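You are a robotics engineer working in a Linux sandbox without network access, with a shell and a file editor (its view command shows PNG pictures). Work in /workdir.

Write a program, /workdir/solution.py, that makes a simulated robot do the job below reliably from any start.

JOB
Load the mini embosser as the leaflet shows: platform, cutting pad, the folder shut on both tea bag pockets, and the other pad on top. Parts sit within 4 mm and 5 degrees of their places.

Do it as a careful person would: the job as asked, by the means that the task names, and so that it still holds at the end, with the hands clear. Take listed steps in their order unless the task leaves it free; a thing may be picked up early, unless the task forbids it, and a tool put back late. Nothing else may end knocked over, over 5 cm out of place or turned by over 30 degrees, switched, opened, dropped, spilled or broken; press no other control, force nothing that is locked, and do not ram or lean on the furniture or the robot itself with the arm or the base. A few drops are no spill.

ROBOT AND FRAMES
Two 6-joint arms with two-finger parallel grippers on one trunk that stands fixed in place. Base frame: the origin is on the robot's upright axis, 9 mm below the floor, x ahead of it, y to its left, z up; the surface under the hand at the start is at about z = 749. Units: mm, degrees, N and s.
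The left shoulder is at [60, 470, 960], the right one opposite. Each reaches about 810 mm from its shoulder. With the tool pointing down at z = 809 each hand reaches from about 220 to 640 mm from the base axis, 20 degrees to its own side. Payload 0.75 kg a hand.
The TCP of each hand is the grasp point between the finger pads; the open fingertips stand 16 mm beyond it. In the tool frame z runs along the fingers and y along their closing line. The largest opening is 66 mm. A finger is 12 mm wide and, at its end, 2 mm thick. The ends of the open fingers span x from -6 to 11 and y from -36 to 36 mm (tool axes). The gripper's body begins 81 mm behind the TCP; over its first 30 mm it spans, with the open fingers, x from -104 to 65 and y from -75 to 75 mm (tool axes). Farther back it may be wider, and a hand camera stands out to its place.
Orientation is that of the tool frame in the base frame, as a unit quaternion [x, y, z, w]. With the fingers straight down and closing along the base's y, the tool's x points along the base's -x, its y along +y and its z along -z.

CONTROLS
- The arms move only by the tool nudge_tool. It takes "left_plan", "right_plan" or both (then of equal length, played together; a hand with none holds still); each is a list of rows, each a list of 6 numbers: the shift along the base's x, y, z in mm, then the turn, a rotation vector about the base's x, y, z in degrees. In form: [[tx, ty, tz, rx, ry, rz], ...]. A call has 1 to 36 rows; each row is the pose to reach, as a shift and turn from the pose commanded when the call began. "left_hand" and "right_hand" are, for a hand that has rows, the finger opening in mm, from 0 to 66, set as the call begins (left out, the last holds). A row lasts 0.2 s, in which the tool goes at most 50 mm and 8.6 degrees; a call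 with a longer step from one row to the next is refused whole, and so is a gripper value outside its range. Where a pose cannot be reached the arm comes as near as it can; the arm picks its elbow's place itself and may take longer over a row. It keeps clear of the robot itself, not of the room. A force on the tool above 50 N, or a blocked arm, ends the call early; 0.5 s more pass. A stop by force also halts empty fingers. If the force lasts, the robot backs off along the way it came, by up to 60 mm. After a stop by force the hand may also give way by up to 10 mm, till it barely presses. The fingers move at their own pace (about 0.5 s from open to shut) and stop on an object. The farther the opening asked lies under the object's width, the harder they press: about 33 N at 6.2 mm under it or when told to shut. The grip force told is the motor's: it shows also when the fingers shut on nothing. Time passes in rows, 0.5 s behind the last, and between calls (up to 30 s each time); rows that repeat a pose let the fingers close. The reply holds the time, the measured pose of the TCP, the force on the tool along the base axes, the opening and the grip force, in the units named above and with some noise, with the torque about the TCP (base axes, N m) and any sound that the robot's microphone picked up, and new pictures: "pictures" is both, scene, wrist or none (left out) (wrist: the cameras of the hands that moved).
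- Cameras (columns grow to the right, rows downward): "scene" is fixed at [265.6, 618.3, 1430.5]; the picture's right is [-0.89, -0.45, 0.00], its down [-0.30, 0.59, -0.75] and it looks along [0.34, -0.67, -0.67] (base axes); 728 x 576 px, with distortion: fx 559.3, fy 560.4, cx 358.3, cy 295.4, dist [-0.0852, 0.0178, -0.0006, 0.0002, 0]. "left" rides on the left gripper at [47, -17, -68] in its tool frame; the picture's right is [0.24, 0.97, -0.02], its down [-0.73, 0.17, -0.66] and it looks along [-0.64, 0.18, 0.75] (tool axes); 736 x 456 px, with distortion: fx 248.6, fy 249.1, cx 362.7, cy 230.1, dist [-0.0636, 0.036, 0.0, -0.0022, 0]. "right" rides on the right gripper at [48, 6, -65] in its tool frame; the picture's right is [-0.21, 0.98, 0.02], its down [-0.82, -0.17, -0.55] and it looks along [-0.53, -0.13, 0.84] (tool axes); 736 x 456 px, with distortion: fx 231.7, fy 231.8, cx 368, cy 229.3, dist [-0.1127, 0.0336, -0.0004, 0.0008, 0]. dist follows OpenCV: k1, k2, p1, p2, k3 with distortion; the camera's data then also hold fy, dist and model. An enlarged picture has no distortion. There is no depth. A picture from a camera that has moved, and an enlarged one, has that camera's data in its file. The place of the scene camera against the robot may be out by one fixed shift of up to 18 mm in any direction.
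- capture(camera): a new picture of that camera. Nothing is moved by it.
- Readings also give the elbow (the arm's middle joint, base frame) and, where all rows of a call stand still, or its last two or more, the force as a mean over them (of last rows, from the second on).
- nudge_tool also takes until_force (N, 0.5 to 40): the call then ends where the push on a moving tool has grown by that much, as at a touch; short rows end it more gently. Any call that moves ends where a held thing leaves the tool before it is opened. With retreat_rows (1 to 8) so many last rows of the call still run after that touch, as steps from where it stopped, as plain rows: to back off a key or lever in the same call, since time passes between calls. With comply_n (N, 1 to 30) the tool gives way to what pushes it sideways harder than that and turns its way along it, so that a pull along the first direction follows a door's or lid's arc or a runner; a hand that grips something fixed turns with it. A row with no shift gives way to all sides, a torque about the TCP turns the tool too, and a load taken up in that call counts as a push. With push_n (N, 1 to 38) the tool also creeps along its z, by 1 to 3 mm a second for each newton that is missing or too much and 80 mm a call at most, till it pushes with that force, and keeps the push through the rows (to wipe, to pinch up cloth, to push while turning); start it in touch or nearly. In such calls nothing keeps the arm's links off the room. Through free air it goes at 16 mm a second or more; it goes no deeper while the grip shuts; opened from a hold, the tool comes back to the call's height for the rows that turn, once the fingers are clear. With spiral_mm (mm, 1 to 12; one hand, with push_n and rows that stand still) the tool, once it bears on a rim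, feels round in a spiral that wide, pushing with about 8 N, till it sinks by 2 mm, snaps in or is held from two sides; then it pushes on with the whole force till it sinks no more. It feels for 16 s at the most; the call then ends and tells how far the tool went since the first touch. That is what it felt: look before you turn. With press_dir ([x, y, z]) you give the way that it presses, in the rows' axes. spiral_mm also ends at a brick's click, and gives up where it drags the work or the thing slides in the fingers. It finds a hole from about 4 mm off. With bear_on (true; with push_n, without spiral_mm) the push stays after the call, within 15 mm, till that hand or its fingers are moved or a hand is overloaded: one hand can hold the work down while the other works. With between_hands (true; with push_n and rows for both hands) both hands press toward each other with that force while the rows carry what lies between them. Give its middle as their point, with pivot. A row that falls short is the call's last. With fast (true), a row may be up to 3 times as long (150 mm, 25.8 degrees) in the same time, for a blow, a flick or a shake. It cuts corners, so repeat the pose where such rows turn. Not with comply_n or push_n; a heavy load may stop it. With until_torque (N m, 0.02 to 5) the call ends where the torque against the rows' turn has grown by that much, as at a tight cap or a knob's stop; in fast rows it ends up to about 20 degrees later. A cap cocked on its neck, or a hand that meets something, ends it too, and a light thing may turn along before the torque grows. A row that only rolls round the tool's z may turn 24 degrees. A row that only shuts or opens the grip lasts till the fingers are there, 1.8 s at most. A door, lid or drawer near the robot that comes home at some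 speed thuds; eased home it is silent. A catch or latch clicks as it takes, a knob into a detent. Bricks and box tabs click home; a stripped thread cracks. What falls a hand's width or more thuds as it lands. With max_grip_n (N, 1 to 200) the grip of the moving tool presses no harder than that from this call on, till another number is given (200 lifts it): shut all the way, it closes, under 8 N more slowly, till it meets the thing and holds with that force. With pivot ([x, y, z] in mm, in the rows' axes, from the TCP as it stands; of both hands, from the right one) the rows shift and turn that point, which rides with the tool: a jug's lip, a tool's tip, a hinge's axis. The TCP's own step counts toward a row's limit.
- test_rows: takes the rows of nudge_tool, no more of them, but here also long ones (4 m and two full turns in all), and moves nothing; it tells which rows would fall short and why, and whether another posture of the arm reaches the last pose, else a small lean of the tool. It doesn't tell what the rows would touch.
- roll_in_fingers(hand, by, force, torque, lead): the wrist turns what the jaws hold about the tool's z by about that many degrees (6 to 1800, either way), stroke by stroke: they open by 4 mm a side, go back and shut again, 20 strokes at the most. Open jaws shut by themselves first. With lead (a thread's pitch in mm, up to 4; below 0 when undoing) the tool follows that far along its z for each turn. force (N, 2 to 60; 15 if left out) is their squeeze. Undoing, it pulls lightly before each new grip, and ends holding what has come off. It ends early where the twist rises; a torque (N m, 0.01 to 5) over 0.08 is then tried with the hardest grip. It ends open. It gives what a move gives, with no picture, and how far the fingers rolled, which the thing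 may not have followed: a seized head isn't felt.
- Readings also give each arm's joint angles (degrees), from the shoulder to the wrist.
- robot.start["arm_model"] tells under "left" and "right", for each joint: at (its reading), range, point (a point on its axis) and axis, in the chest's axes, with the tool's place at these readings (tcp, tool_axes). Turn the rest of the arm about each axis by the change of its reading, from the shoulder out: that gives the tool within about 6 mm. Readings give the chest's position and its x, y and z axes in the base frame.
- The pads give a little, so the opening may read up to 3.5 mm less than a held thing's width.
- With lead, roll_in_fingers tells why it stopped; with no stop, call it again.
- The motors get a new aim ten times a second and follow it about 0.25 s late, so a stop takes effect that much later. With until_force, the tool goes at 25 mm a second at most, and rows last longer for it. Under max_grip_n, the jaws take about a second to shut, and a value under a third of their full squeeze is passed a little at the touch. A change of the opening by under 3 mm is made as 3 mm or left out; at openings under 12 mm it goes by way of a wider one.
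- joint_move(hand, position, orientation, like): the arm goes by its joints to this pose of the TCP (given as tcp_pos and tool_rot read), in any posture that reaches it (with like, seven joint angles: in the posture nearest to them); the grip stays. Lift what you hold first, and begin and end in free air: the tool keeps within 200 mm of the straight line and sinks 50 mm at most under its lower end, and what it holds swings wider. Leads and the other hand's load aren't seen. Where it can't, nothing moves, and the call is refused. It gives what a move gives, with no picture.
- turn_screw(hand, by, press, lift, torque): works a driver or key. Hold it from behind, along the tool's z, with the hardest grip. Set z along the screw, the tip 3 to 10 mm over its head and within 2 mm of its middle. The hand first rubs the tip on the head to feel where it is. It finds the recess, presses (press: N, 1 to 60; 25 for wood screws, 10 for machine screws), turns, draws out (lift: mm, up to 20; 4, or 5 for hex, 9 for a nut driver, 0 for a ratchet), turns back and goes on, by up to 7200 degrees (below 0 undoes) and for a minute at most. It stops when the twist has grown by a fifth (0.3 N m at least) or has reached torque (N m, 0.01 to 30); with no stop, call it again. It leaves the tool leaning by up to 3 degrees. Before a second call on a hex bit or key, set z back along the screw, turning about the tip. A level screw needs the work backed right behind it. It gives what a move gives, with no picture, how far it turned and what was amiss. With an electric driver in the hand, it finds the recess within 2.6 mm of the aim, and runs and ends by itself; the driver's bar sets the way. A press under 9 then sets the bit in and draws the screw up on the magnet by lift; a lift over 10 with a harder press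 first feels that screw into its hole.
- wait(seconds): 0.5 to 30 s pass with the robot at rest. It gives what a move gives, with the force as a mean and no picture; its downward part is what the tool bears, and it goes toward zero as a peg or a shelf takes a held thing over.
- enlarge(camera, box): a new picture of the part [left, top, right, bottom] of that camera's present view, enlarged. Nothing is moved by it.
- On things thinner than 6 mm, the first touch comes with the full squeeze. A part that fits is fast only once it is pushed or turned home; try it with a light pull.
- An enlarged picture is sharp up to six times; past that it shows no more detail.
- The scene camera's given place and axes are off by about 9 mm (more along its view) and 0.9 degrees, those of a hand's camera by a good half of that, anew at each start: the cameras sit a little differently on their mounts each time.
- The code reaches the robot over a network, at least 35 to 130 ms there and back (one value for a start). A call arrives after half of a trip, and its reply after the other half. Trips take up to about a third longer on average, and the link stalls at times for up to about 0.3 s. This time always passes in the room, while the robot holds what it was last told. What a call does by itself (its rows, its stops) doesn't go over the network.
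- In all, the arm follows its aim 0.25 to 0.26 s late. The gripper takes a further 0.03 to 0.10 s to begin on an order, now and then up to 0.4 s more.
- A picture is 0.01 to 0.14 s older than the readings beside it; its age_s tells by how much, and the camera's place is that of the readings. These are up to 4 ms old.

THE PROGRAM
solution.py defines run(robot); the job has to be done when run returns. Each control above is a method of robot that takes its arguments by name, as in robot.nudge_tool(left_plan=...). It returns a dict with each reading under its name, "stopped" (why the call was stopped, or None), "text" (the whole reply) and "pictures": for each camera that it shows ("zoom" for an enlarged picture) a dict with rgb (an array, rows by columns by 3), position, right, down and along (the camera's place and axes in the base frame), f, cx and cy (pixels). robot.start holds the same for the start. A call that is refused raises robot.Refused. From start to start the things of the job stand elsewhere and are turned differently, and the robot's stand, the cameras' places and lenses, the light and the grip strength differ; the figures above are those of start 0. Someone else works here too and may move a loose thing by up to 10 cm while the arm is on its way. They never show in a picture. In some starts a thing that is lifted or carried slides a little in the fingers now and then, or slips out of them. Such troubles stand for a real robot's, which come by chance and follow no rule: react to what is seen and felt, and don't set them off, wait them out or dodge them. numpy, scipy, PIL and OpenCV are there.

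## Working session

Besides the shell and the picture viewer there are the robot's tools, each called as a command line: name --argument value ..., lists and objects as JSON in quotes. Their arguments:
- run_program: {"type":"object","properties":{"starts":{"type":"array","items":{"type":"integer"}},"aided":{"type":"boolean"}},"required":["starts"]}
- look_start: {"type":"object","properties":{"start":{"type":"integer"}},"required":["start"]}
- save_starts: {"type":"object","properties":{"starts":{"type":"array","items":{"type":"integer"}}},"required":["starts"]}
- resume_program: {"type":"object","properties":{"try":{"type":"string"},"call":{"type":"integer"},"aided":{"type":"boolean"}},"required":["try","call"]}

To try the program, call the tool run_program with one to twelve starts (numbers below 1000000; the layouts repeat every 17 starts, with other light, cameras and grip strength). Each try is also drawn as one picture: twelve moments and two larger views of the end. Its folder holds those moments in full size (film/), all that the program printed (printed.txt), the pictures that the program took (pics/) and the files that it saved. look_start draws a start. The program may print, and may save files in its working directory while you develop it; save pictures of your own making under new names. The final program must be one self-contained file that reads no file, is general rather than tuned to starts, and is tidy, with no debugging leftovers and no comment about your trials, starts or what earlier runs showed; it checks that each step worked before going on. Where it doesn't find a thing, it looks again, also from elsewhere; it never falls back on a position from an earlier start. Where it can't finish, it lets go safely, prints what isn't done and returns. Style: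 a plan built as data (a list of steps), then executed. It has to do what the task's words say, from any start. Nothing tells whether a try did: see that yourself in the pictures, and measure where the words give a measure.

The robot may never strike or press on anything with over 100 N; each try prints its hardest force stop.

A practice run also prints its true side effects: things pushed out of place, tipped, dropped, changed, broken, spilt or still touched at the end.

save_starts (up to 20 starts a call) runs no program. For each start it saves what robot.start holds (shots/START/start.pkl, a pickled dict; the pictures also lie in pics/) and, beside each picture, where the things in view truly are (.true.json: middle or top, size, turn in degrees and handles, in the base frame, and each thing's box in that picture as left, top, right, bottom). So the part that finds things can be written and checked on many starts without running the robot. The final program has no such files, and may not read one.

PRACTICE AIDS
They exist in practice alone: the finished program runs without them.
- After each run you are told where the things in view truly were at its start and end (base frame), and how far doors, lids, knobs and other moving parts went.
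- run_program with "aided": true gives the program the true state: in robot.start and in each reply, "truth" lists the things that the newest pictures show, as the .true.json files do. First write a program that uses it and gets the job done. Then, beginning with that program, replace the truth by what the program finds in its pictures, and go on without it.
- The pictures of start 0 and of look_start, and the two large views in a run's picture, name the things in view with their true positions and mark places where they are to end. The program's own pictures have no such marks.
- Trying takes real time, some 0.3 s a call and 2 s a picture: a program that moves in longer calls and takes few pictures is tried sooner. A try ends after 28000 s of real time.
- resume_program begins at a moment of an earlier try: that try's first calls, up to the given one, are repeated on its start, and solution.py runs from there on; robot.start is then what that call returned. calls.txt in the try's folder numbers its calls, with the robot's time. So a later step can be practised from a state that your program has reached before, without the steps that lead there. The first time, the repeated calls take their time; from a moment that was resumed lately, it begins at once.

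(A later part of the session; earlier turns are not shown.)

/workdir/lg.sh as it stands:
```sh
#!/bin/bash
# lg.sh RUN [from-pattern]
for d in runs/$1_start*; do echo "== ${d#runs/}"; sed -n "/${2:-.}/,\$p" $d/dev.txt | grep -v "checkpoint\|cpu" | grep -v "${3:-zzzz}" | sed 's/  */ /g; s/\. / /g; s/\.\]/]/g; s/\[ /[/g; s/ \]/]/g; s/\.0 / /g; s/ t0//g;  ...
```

run_program --starts '[10,12,13,14,15,16,20,21]' --aided true

```text
start 10: the program ran to its end; ended at 531 s after 186 calls; force stops 0; side effects: none; picture: runs/044_start10/film.png
truly, at the start (base frame, mm): mini platform middle [619.0, -230.0, 758.0], turned 84.0 degrees; mini cutting pad middle [526.0, -232.0, 763.0], turned -86.0 degrees; mini embossing folder middle [374.0, 210.0, 765.0], turned 86.0 degrees; small tea bag pocket middle [389.0, 52.0, 762.0], turned -80.0 degrees; small tea bag pocket middle [398.0, -62.0, 762.0], turned -88.0 degrees; mini cutting pad middle [423.0, -241.0, 763.0], turned -84.0 degrees; mini folder flap middle [317.0, 215.0, 765.0], turned to 180.0 degrees (shut 0.0, open 180.0); mini crank middle [551.0, 83.0, 818.0], turned to -0.0 degrees (shut 0.0, open 360.0); mini embosser middle [574.0, 55.0, 800.0], turned -85.0 degrees; mini roller middle [572.0, 78.0, 771.0], turned to -0.0 degrees (shut 0.0, open 360.0); grey project board middle [505.0, -13.0, 751.0], turned -85.0 degrees
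truly, at the end (base frame, mm): mini platform middle [581.0, -21.0, 788.0], turned -85.0 degrees; mini cutting pad middle [581.0, -23.0, 796.0], turned -85.0 degrees; mini embossing folder middle [352.0, 18.0, 758.0], turned -165.0 degrees; small tea bag pocket middle [378.0, 56.0, 765.0], turned -71.0 degrees; small tea bag pocket middle [393.0, -48.0, 766.0], turned -93.0 degrees; mini cutting pad middle [423.0, -241.0, 763.0], turned -84.0 degrees; mini folder flap middle [366.0, -37.0, 760.0], turned to 173.1 degrees (shut 0.0, open 180.0); grey project board middle [505.0, -13.0, 751.0], turned -85.0 degrees; mini crank middle [551.0, 83.0, 818.0], turned to -0.1 degrees (shut 0.0, open 360.0); mini embosser middle [574.0, 55.0, 800.0], turned -85.0 degrees; leaflet middle [787.0, 131.0, 872.0], turned -90.0 degrees
truly, parts that move: mini folder flap turns from 0 (shut) to 180 (open) degrees: 180 at the start, 168.7 to 180 on the way, 173.1 at the end; mini crank turns from 0 (shut) to 360 (open) degrees: -0 at the start, -0.1 to -0 on the way, -0.1 at the end; mini roller turns from 0 (shut) to 360 (open) degrees: -0 at the start, -0.1 to -0 on the way, -0.1 at the end

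start 12: the program ran to its end; ended at 605 s after 285 calls; force stops 0; side effects: none; picture: runs/044_start12/film.png
truly, at the start (base frame, mm): mini platform middle [595.0, -225.0, 763.0], turned 81.0 degrees; mini cutting pad middle [506.0, -286.0, 768.0], turned -86.0 degrees; mini embossing folder middle [349.0, 158.0, 769.0], turned -85.0 degrees; small tea bag pocket middle [368.0, -1.0, 767.0], turned -80.0 degrees; small tea bag pocket middle [378.0, -116.0, 767.0], turned -88.0 degrees; mini cutting pad middle [403.0, -294.0, 768.0], turned -84.0 degrees; grey project board middle [484.0, -67.0, 756.0], turned -85.0 degrees; mini folder flap middle [405.0, 162.0, 769.0], turned to 180.0 degrees (shut 0.0, open 180.0); mini crank middle [530.0, 29.0, 822.0], turned to -0.0 degrees (shut 0.0, open 360.0); mini embosser middle [554.0, 2.0, 805.0], turned -85.0 degrees; mini roller middle [552.0, 24.0, 775.0], turned to -0.0 degrees (shut 0.0, open 360.0)
truly, at the end (base frame, mm): mini platform middle [561.0, -74.0, 793.0], turned -85.0 degrees; mini cutting pad middle [563.0, -74.0, 801.0], turned -86.0 degrees; mini embossing folder middle [559.0, -75.0, 804.0], turned -85.0 degrees; small tea bag pocket middle [560.0, -44.0, 806.0], turned -86.0 degrees; small tea bag pocket middle [563.0, -106.0, 806.0], turned -85.0 degrees; mini cutting pad middle [560.0, -76.0, 810.0], turned -85.0 degrees; mini folder flap middle [559.0, -75.0, 807.0], turned to -0.0 degrees (shut 0.0, open 180.0); grey project board middle [484.0, -67.0, 756.0], turned -85.0 degrees; mini crank middle [530.0, 29.0, 822.0], turned to -0.2 degrees (shut 0.0, open 360.0); mini embosser middle [553.0, 2.0, 805.0], turned -85.0 degrees; mini roller middle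 [552.0, 24.0, 775.0], turned to -0.2 degrees (shut 0.0, open 360.0); leaflet middle [787.0, -2.0, 877.0], turned -80.0 degrees
truly, parts that move: mini folder flap turns from 0 (shut) to 180 (open) degrees: 180 at the start, -0 to 180 on the way, -0 at the end; mini crank turns from 0 (shut) to 360 (open) degrees: -0 at the start, -0.2 to -0 on the way, -0.2 at the end; mini roller turns from 0 (shut) to 360 (open) degrees: -0 at the start, -0.2 to -0 on the way, -0.2 at the end

start 13: the program ran to its end; ended at 504 s after 242 calls; force stops 0; side effects: none; picture: runs/044_start13/film.png
truly, at the start (base frame, mm): mini platform middle [576.0, -267.0, 762.0], turned 83.0 degrees; mini cutting pad middle [485.0, -269.0, 767.0], turned -94.0 degrees; mini embossing folder middle [390.0, 195.0, 769.0], turned -102.0 degrees; small tea bag pocket middle [390.0, 32.0, 766.0], turned -88.0 degrees; small tea bag pocket middle [383.0, -83.0, 766.0], turned -96.0 degrees; mini cutting pad middle [382.0, -263.0, 767.0], turned -92.0 degrees; mini folder flap middle [446.0, 183.0, 769.0], turned to 180.0 degrees (shut 0.0, open 180.0); mini crank middle [554.0, 39.0, 822.0], turned to -0.0 degrees (shut 0.0, open 360.0); mini embosser middle [573.0, 9.0, 804.0], turned -93.0 degrees; mini roller middle [575.0, 31.0, 775.0], turned to -0.0 degrees (shut 0.0, open 360.0); grey project board middle [495.0, -49.0, 755.0], turned -93.0 degrees
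truly, at the end (base frame, mm): mini platform middle [569.0, -67.0, 792.0], turned -93.0 degrees; mini cutting pad middle [477.0, -269.0, 767.0], turned -103.0 degrees; mini embossing folder middle [570.0, -68.0, 803.0], turned -93.0 degrees; small tea bag pocket middle [390.0, 32.0, 766.0], turned -88.0 degrees; small tea bag pocket middle [377.0, -49.0, 763.0], turned -80.0 degrees; mini cutting pad middle [575.0, -67.0, 800.0], turned -94.0 degrees; mini folder flap middle [601.0, -69.0, 833.0], turned to 92.1 degrees (shut 0.0, open 180.0); grey project board middle [495.0, -49.0, 755.0], turned -93.0 degrees; mini crank middle [554.0, 39.0, 822.0], turned to -0.1 degrees (shut 0.0, open 360.0); mini embosser middle [573.0, 9.0, 804.0], turned -93.0 degrees; mini roller middle [575.0, 31.0, 775.0], turned to -0.1 degrees (shut 0.0, open 360.0); leaflet middle [771.0, -26.0, 876.0], turned -96.0 degrees
truly, parts that move: mini folder flap turns from 0 (shut) to 180 (open) degrees: 180 at the start, 92.1 to 180 on the way, 92.1 at the end; mini crank turns from 0 (shut) to 360 (open) degrees: -0 at the start, -0.1 to -0 on the way, -0.1 at the end; mini roller turns from 0 (shut) to 360 (open) degrees: -0 at the start, -0.1 to -0 on the way, -0.1 at the end

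start 14: the program ran to its end; ended at 532 s after 230 calls; force stops 0; side effects: none; picture: runs/044_start14/film.png
truly, at the start (base frame, mm): mini platform middle [557.0, -350.0, 751.0], turned 80.0 degrees; mini cutting pad middle [452.0, -316.0, 756.0], turned -97.0 degrees; mini embossing folder middle [378.0, 143.0, 757.0], turned 99.0 degrees; small tea bag pocket middle [370.0, -11.0, 755.0], turned -91.0 degrees; small tea bag pocket middle [358.0, -126.0, 755.0], turned -99.0 degrees; mini cutting pad middle [350.0, -306.0, 756.0], turned -95.0 degrees; mini folder flap middle [322.0, 134.0, 757.0], turned to 180.0 degrees (shut 0.0, open 180.0); mini crank middle [535.0, -11.0, 810.0], turned to -0.0 degrees (shut 0.0, open 360.0); grey project board middle [472.0, -97.0, 744.0], turned -96.0 degrees; mini embosser middle [553.0, -43.0, 793.0], turned -96.0 degrees; mini roller middle [555.0, -20.0, 763.0], turned to -0.0 degrees (shut 0.0, open 360.0)
truly, at the end (base frame, mm): mini platform middle [544.0, -121.0, 781.0], turned -95.0 degrees; mini cutting pad middle [544.0, -121.0, 798.0], turned -95.0 degrees; mini embossing folder middle [544.0, -119.0, 792.0], turned -96.0 degrees; small tea bag pocket middle [550.0, -87.0, 793.0], turned -95.0 degrees; small tea bag pocket middle [544.0, -150.0, 793.0], turned -96.0 degrees; mini cutting pad middle [545.0, -118.0, 789.0], turned -96.0 degrees; mini folder flap middle [544.0, -119.0, 795.0], turned to -0.0 degrees (shut 0.0, open 180.0); grey project board middle [471.0, -99.0, 744.0], turned -96.0 degrees; mini crank middle [534.0, -13.0, 810.0], turned to -0.3 degrees (shut 0.0, open 360.0); mini embosser middle [552.0, -44.0, 793.0], turned -96.0 degrees; mini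 roller middle [554.0, -22.0, 763.0], turned to -0.3 degrees (shut 0.0, open 360.0); leaflet middle [757.0, -172.0, 865.0], turned -98.0 degrees
truly, parts that move: mini folder flap turns from 0 (shut) to 180 (open) degrees: 180 at the start, -0 to 180 on the way, -0 at the end; mini crank turns from 0 (shut) to 360 (open) degrees: -0 at the start, -0.3 to -0 on the way, -0.3 at the end; mini roller turns from 0 (shut) to 360 (open) degrees: -0 at the start, -0.3 to -0 on the way, -0.3 at the end

start 15: the program ran to its end; ended at 480 s after 206 calls; force stops 0; side effects: none; picture: runs/044_start15/film.png
truly, at the start (base frame, mm): mini platform middle [622.0, -311.0, 757.0], turned -168.0 degrees; mini cutting pad middle [475.0, -256.0, 762.0], turned -90.0 degrees; mini embossing folder middle [347.0, 195.0, 763.0], turned 106.0 degrees; small tea bag pocket middle [358.0, 37.0, 761.0], turned -84.0 degrees; small tea bag pocket middle [360.0, -78.0, 761.0], turned -92.0 degrees; mini cutting pad middle [372.0, -258.0, 762.0], turned -88.0 degrees; mini folder flap middle [293.0, 179.0, 763.0], turned to 180.0 degrees (shut 0.0, open 180.0); mini crank middle [522.0, 56.0, 816.0], turned to -0.0 degrees (shut 0.0, open 360.0); mini embosser middle [543.0, 27.0, 799.0], turned -89.0 degrees; grey project board middle [469.0, -36.0, 750.0], turned -89.0 degrees
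truly, at the end (base frame, mm): mini platform middle [544.0, -52.0, 787.0], turned -90.0 degrees; mini cutting pad middle [545.0, -49.0, 795.0], turned -90.0 degrees; mini embossing folder middle [541.0, -51.0, 798.0], turned -91.0 degrees; small tea bag pocket middle [542.0, -81.0, 800.0], turned -91.0 degrees; small tea bag pocket middle [543.0, -20.0, 800.0], turned -91.0 degrees; mini cutting pad middle [544.0, -52.0, 804.0], turned -89.0 degrees; mini folder flap middle [541.0, -51.0, 801.0], turned to -0.0 degrees (shut 0.0, open 180.0); grey project board middle [469.0, -37.0, 750.0], turned -89.0 degrees; mini crank middle [522.0, 56.0, 816.0], turned to -0.1 degrees (shut 0.0, open 360.0); mini embosser middle [543.0, 27.0, 799.0], turned -89.0 degrees; mini roller middle [543.0, 49.0, 769.0], turned to -0.1 degrees (shut 0.0, open 360.0); leaflet middle [773.0, -14.0, 871.0], turned -80.0 degrees
truly, parts that move: mini folder flap turns from 0 (shut) to 180 (open) degrees: 180 at the start, -0 to 180 on the way, -0 at the end; mini crank turns from 0 (shut) to 360 (open) degrees: -0 at the start, -0.1 to -0 on the way, -0.1 at the end; mini roller turns from 0 (shut) to 360 (open) degrees: -0 at the start, -0.1 to -0 on the way, -0.1 at the end

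start 16: the program ran to its end; ended at 763 s after 342 calls; force stops 1, the hardest at 68 N; side effects: none; picture: runs/044_start16/film.png
truly, at the start (base frame, mm): mini platform middle [385.0, -124.0, 761.0], turned 94.0 degrees; mini cutting pad middle [414.0, -296.0, 765.0], turned -91.0 degrees; mini embossing folder middle [298.0, 160.0, 767.0], turned -93.0 degrees; small tea bag pocket middle [301.0, -1.0, 764.0], turned -85.0 degrees; small tea bag pocket middle [301.0, -116.0, 764.0], turned -93.0 degrees; mini cutting pad middle [311.0, -296.0, 765.0], turned -89.0 degrees; mini folder flap middle [355.0, 157.0, 767.0], turned to 180.0 degrees (shut 0.0, open 180.0); mini crank middle [464.0, 16.0, 820.0], turned to -0.0 degrees (shut 0.0, open 360.0); mini embosser middle [486.0, -13.0, 803.0], turned -90.0 degrees; mini roller middle [486.0, 9.0, 773.0], turned to -0.0 degrees (shut 0.0, open 360.0); grey project board middle [411.0, -76.0, 754.0], turned -90.0 degrees; leaflet middle [701.0, -3.0, 874.0], turned -87.0 degrees
truly, at the end (base frame, mm): mini platform middle [510.0, -69.0, 791.0], turned -85.0 degrees; mini cutting pad middle [511.0, -68.0, 799.0], turned -84.0 degrees; mini embossing folder middle [511.0, -69.0, 801.0], turned -84.0 degrees; small tea bag pocket middle [303.0, 24.0, 763.0], turned -102.0 degrees; small tea bag pocket middle [298.0, -93.0, 763.0], turned -78.0 degrees; mini cutting pad middle [311.0, -296.0, 765.0], turned -89.0 degrees; mini crank middle [479.0, 35.0, 820.0], turned to -0.2 degrees (shut 0.0, open 360.0); mini roller middle [501.0, 30.0, 773.0], turned to -0.2 degrees (shut 0.0, open 360.0); mini embosser middle [503.0, 8.0, 803.0], turned -85.0 degrees; grey project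 board middle [411.0, -76.0, 754.0], turned -90.0 degrees; mini folder flap middle [542.0, -66.0, 831.0], turned to 93.0 degrees (shut 0.0, open 180.0)
truly, parts that move: mini folder flap turns from 0 (shut) to 180 (open) degrees: 180 at the start, 89 to 180 on the way, 93 at the end; mini crank turns from 0 (shut) to 360 (open) degrees: -0 at the start, -0.2 to -0 on the way, -0.2 at the end; mini roller turns from 0 (shut) to 360 (open) degrees: -0 at the start, -0.2 to -0 on the way, -0.2 at the end

start 20: the program ran to its end; ended at 629 s after 290 calls; force stops 0; side effects: none; picture: runs/044_start20/film.png
truly, at the start (base frame, mm): mini platform middle [569.0, -313.0, 755.0], turned 99.0 degrees; mini cutting pad middle [479.0, -320.0, 760.0], turned -88.0 degrees; mini embossing folder middle [339.0, 125.0, 761.0], turned 92.0 degrees; small tea bag pocket middle [349.0, -32.0, 759.0], turned -82.0 degrees; small tea bag pocket middle [356.0, -147.0, 759.0], turned -90.0 degrees; mini cutting pad middle [376.0, -326.0, 760.0], turned -86.0 degrees; mini crank middle [512.0, -6.0, 814.0], turned to -0.0 degrees (shut 0.0, open 360.0); mini folder flap middle [282.0, 123.0, 761.0], turned to 180.0 degrees (shut 0.0, open 180.0); mini embosser middle [535.0, -34.0, 797.0], turned -87.0 degrees; mini roller middle [533.0, -12.0, 767.0], turned to -0.0 degrees (shut 0.0, open 360.0); grey project board middle [463.0, -101.0, 748.0], turned -87.0 degrees
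truly, at the end (base frame, mm): mini platform middle [539.0, -112.0, 785.0], turned -87.0 degrees; mini cutting pad middle [536.0, -112.0, 793.0], turned -89.0 degrees; mini embossing folder middle [538.0, -95.0, 796.0], turned -87.0 degrees; small tea bag pocket middle [540.0, -79.0, 797.0], turned -84.0 degrees; small tea bag pocket middle [541.0, -144.0, 797.0], turned -86.0 degrees; mini cutting pad middle [538.0, -111.0, 802.0], turned -86.0 degrees; mini folder flap middle [538.0, -95.0, 799.0], turned to -0.0 degrees (shut 0.0, open 180.0); grey project board middle [463.0, -101.0, 748.0], turned -87.0 degrees; mini crank middle [512.0, -6.0, 814.0], turned to -0.3 degrees (shut 0.0, open 360.0); mini embosser middle [535.0, -34.0, 797.0], turned -87.0 degrees
truly, parts that move: mini crank turns from 0 (shut) to 360 (open) degrees: -0 at the start, -0.3 to -0 on the way, -0.3 at the end; mini folder flap turns from 0 (shut) to 180 (open) degrees: 180 at the start, -0 to 180 on the way, -0 at the end; mini roller turns from 0 (shut) to 360 (open) degrees: -0 at the start, -0.3 to -0 on the way, -0.3 at the end

start 21: the program ran to its end; ended at 468 s after 186 calls; force stops 0; side effects: none; picture: runs/044_start21/film.png
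truly, at the start (base frame, mm): mini platform middle [594.0, -383.0, 761.0], turned -80.0 degrees; mini cutting pad middle [471.0, -317.0, 766.0], turned -90.0 degrees; mini embossing folder middle [346.0, 137.0, 767.0], turned 103.0 degrees; small tea bag pocket middle [352.0, -24.0, 765.0], turned -84.0 degrees; small tea bag pocket middle [354.0, -139.0, 765.0], turned -92.0 degrees; mini cutting pad middle [368.0, -319.0, 766.0], turned -88.0 degrees; mini folder flap middle [291.0, 124.0, 767.0], turned to 180.0 degrees (shut 0.0, open 180.0); mini crank middle [515.0, -4.0, 820.0], turned to -0.0 degrees (shut 0.0, open 360.0); mini embosser middle [537.0, -33.0, 803.0], turned -89.0 degrees; mini roller middle [536.0, -10.0, 773.0], turned to -0.0 degrees (shut 0.0, open 360.0); grey project board middle [463.0, -97.0, 754.0], turned -89.0 degrees
truly, at the end (base frame, mm): mini platform middle [538.0, -110.0, 791.0], turned -89.0 degrees; mini cutting pad middle [538.0, -110.0, 799.0], turned -89.0 degrees; mini embossing folder middle [538.0, -109.0, 802.0], turned -88.0 degrees; small tea bag pocket middle [537.0, -78.0, 803.0], turned -86.0 degrees; small tea bag pocket middle [538.0, -140.0, 803.0], turned -87.0 degrees; mini cutting pad middle [538.0, -110.0, 808.0], turned -89.0 degrees; mini folder flap middle [538.0, -109.0, 805.0], turned to -0.0 degrees (shut 0.0, open 180.0); grey project board middle [463.0, -97.0, 754.0], turned -89.0 degrees; mini crank middle [515.0, -4.0, 820.0], turned to -0.1 degrees (shut 0.0, open 360.0); mini embosser middle [537.0, -33.0, 803.0], turned -89.0 degrees; mini roller middle [536.0, -10.0, 773.0], turned to -0.1 degrees (shut 0.0, open 360.0); leaflet middle [769.0, -89.0, 875.0], turned -96.0 degrees
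truly, parts that move: mini folder flap turns from 0 (shut) to 180 (open) degrees: 180 at the start, -0 to 180 on the way, -0 at the end; mini crank turns from 0 (shut) to 360 (open) degrees: -0 at the start, -0.1 to -0 on the way, -0.1 at the end; mini roller turns from 0 (shut) to 360 (open) degrees: -0 at the start, -0.1 to -0 on the way, -0.1 at the end
```

```bash
cd /workdir && ls runs | tail -15 && cat lq.sh && wc -l src/*.py
```

```text
043_start10
043_start11
043_start12
043_start2
043_start7
043_start8
043_start9
044_start10
044_start12
044_start13
044_start14
044_start15
044_start16
044_start20
044_start21
#!/bin/bash
# very compact log
./lg.sh $1 "${2:-.}" "pinch \|hand \[\|took\|scooped\|measured \[\|heard: thud\|CHECK [a-z]* None" | sed 's/CHECK //; s/ T\[[^]]* 7[6-9]\] t/ f/; s/stopped in row [0-9]* //; s/; the commanded.*//; s/ [45][0-9]\.[0-9]\]/]/; s/ [345][0-9]\]/]/g; s/PRINT [^:]*: /P /' | cut -c1-90 | tr '\n' '|' | sed 's/==/\n==/g'; echo
   31 src/a2_const.py
   16 src/a_head.py
  100 src/b_geom.py
   74 src/c_view.py
   67 src/d2_edges.py
  196 src/d_grid.py
   54 src/e_kin.py
  111 src/f_calib.py
  261 src/g_arm.py
  270 src/h_parts.py
  181 src/i_bench.py
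  218 src/j_carry.py
  147 src/k_folder.py
   96 src/l_plan.py
 1822 total
```

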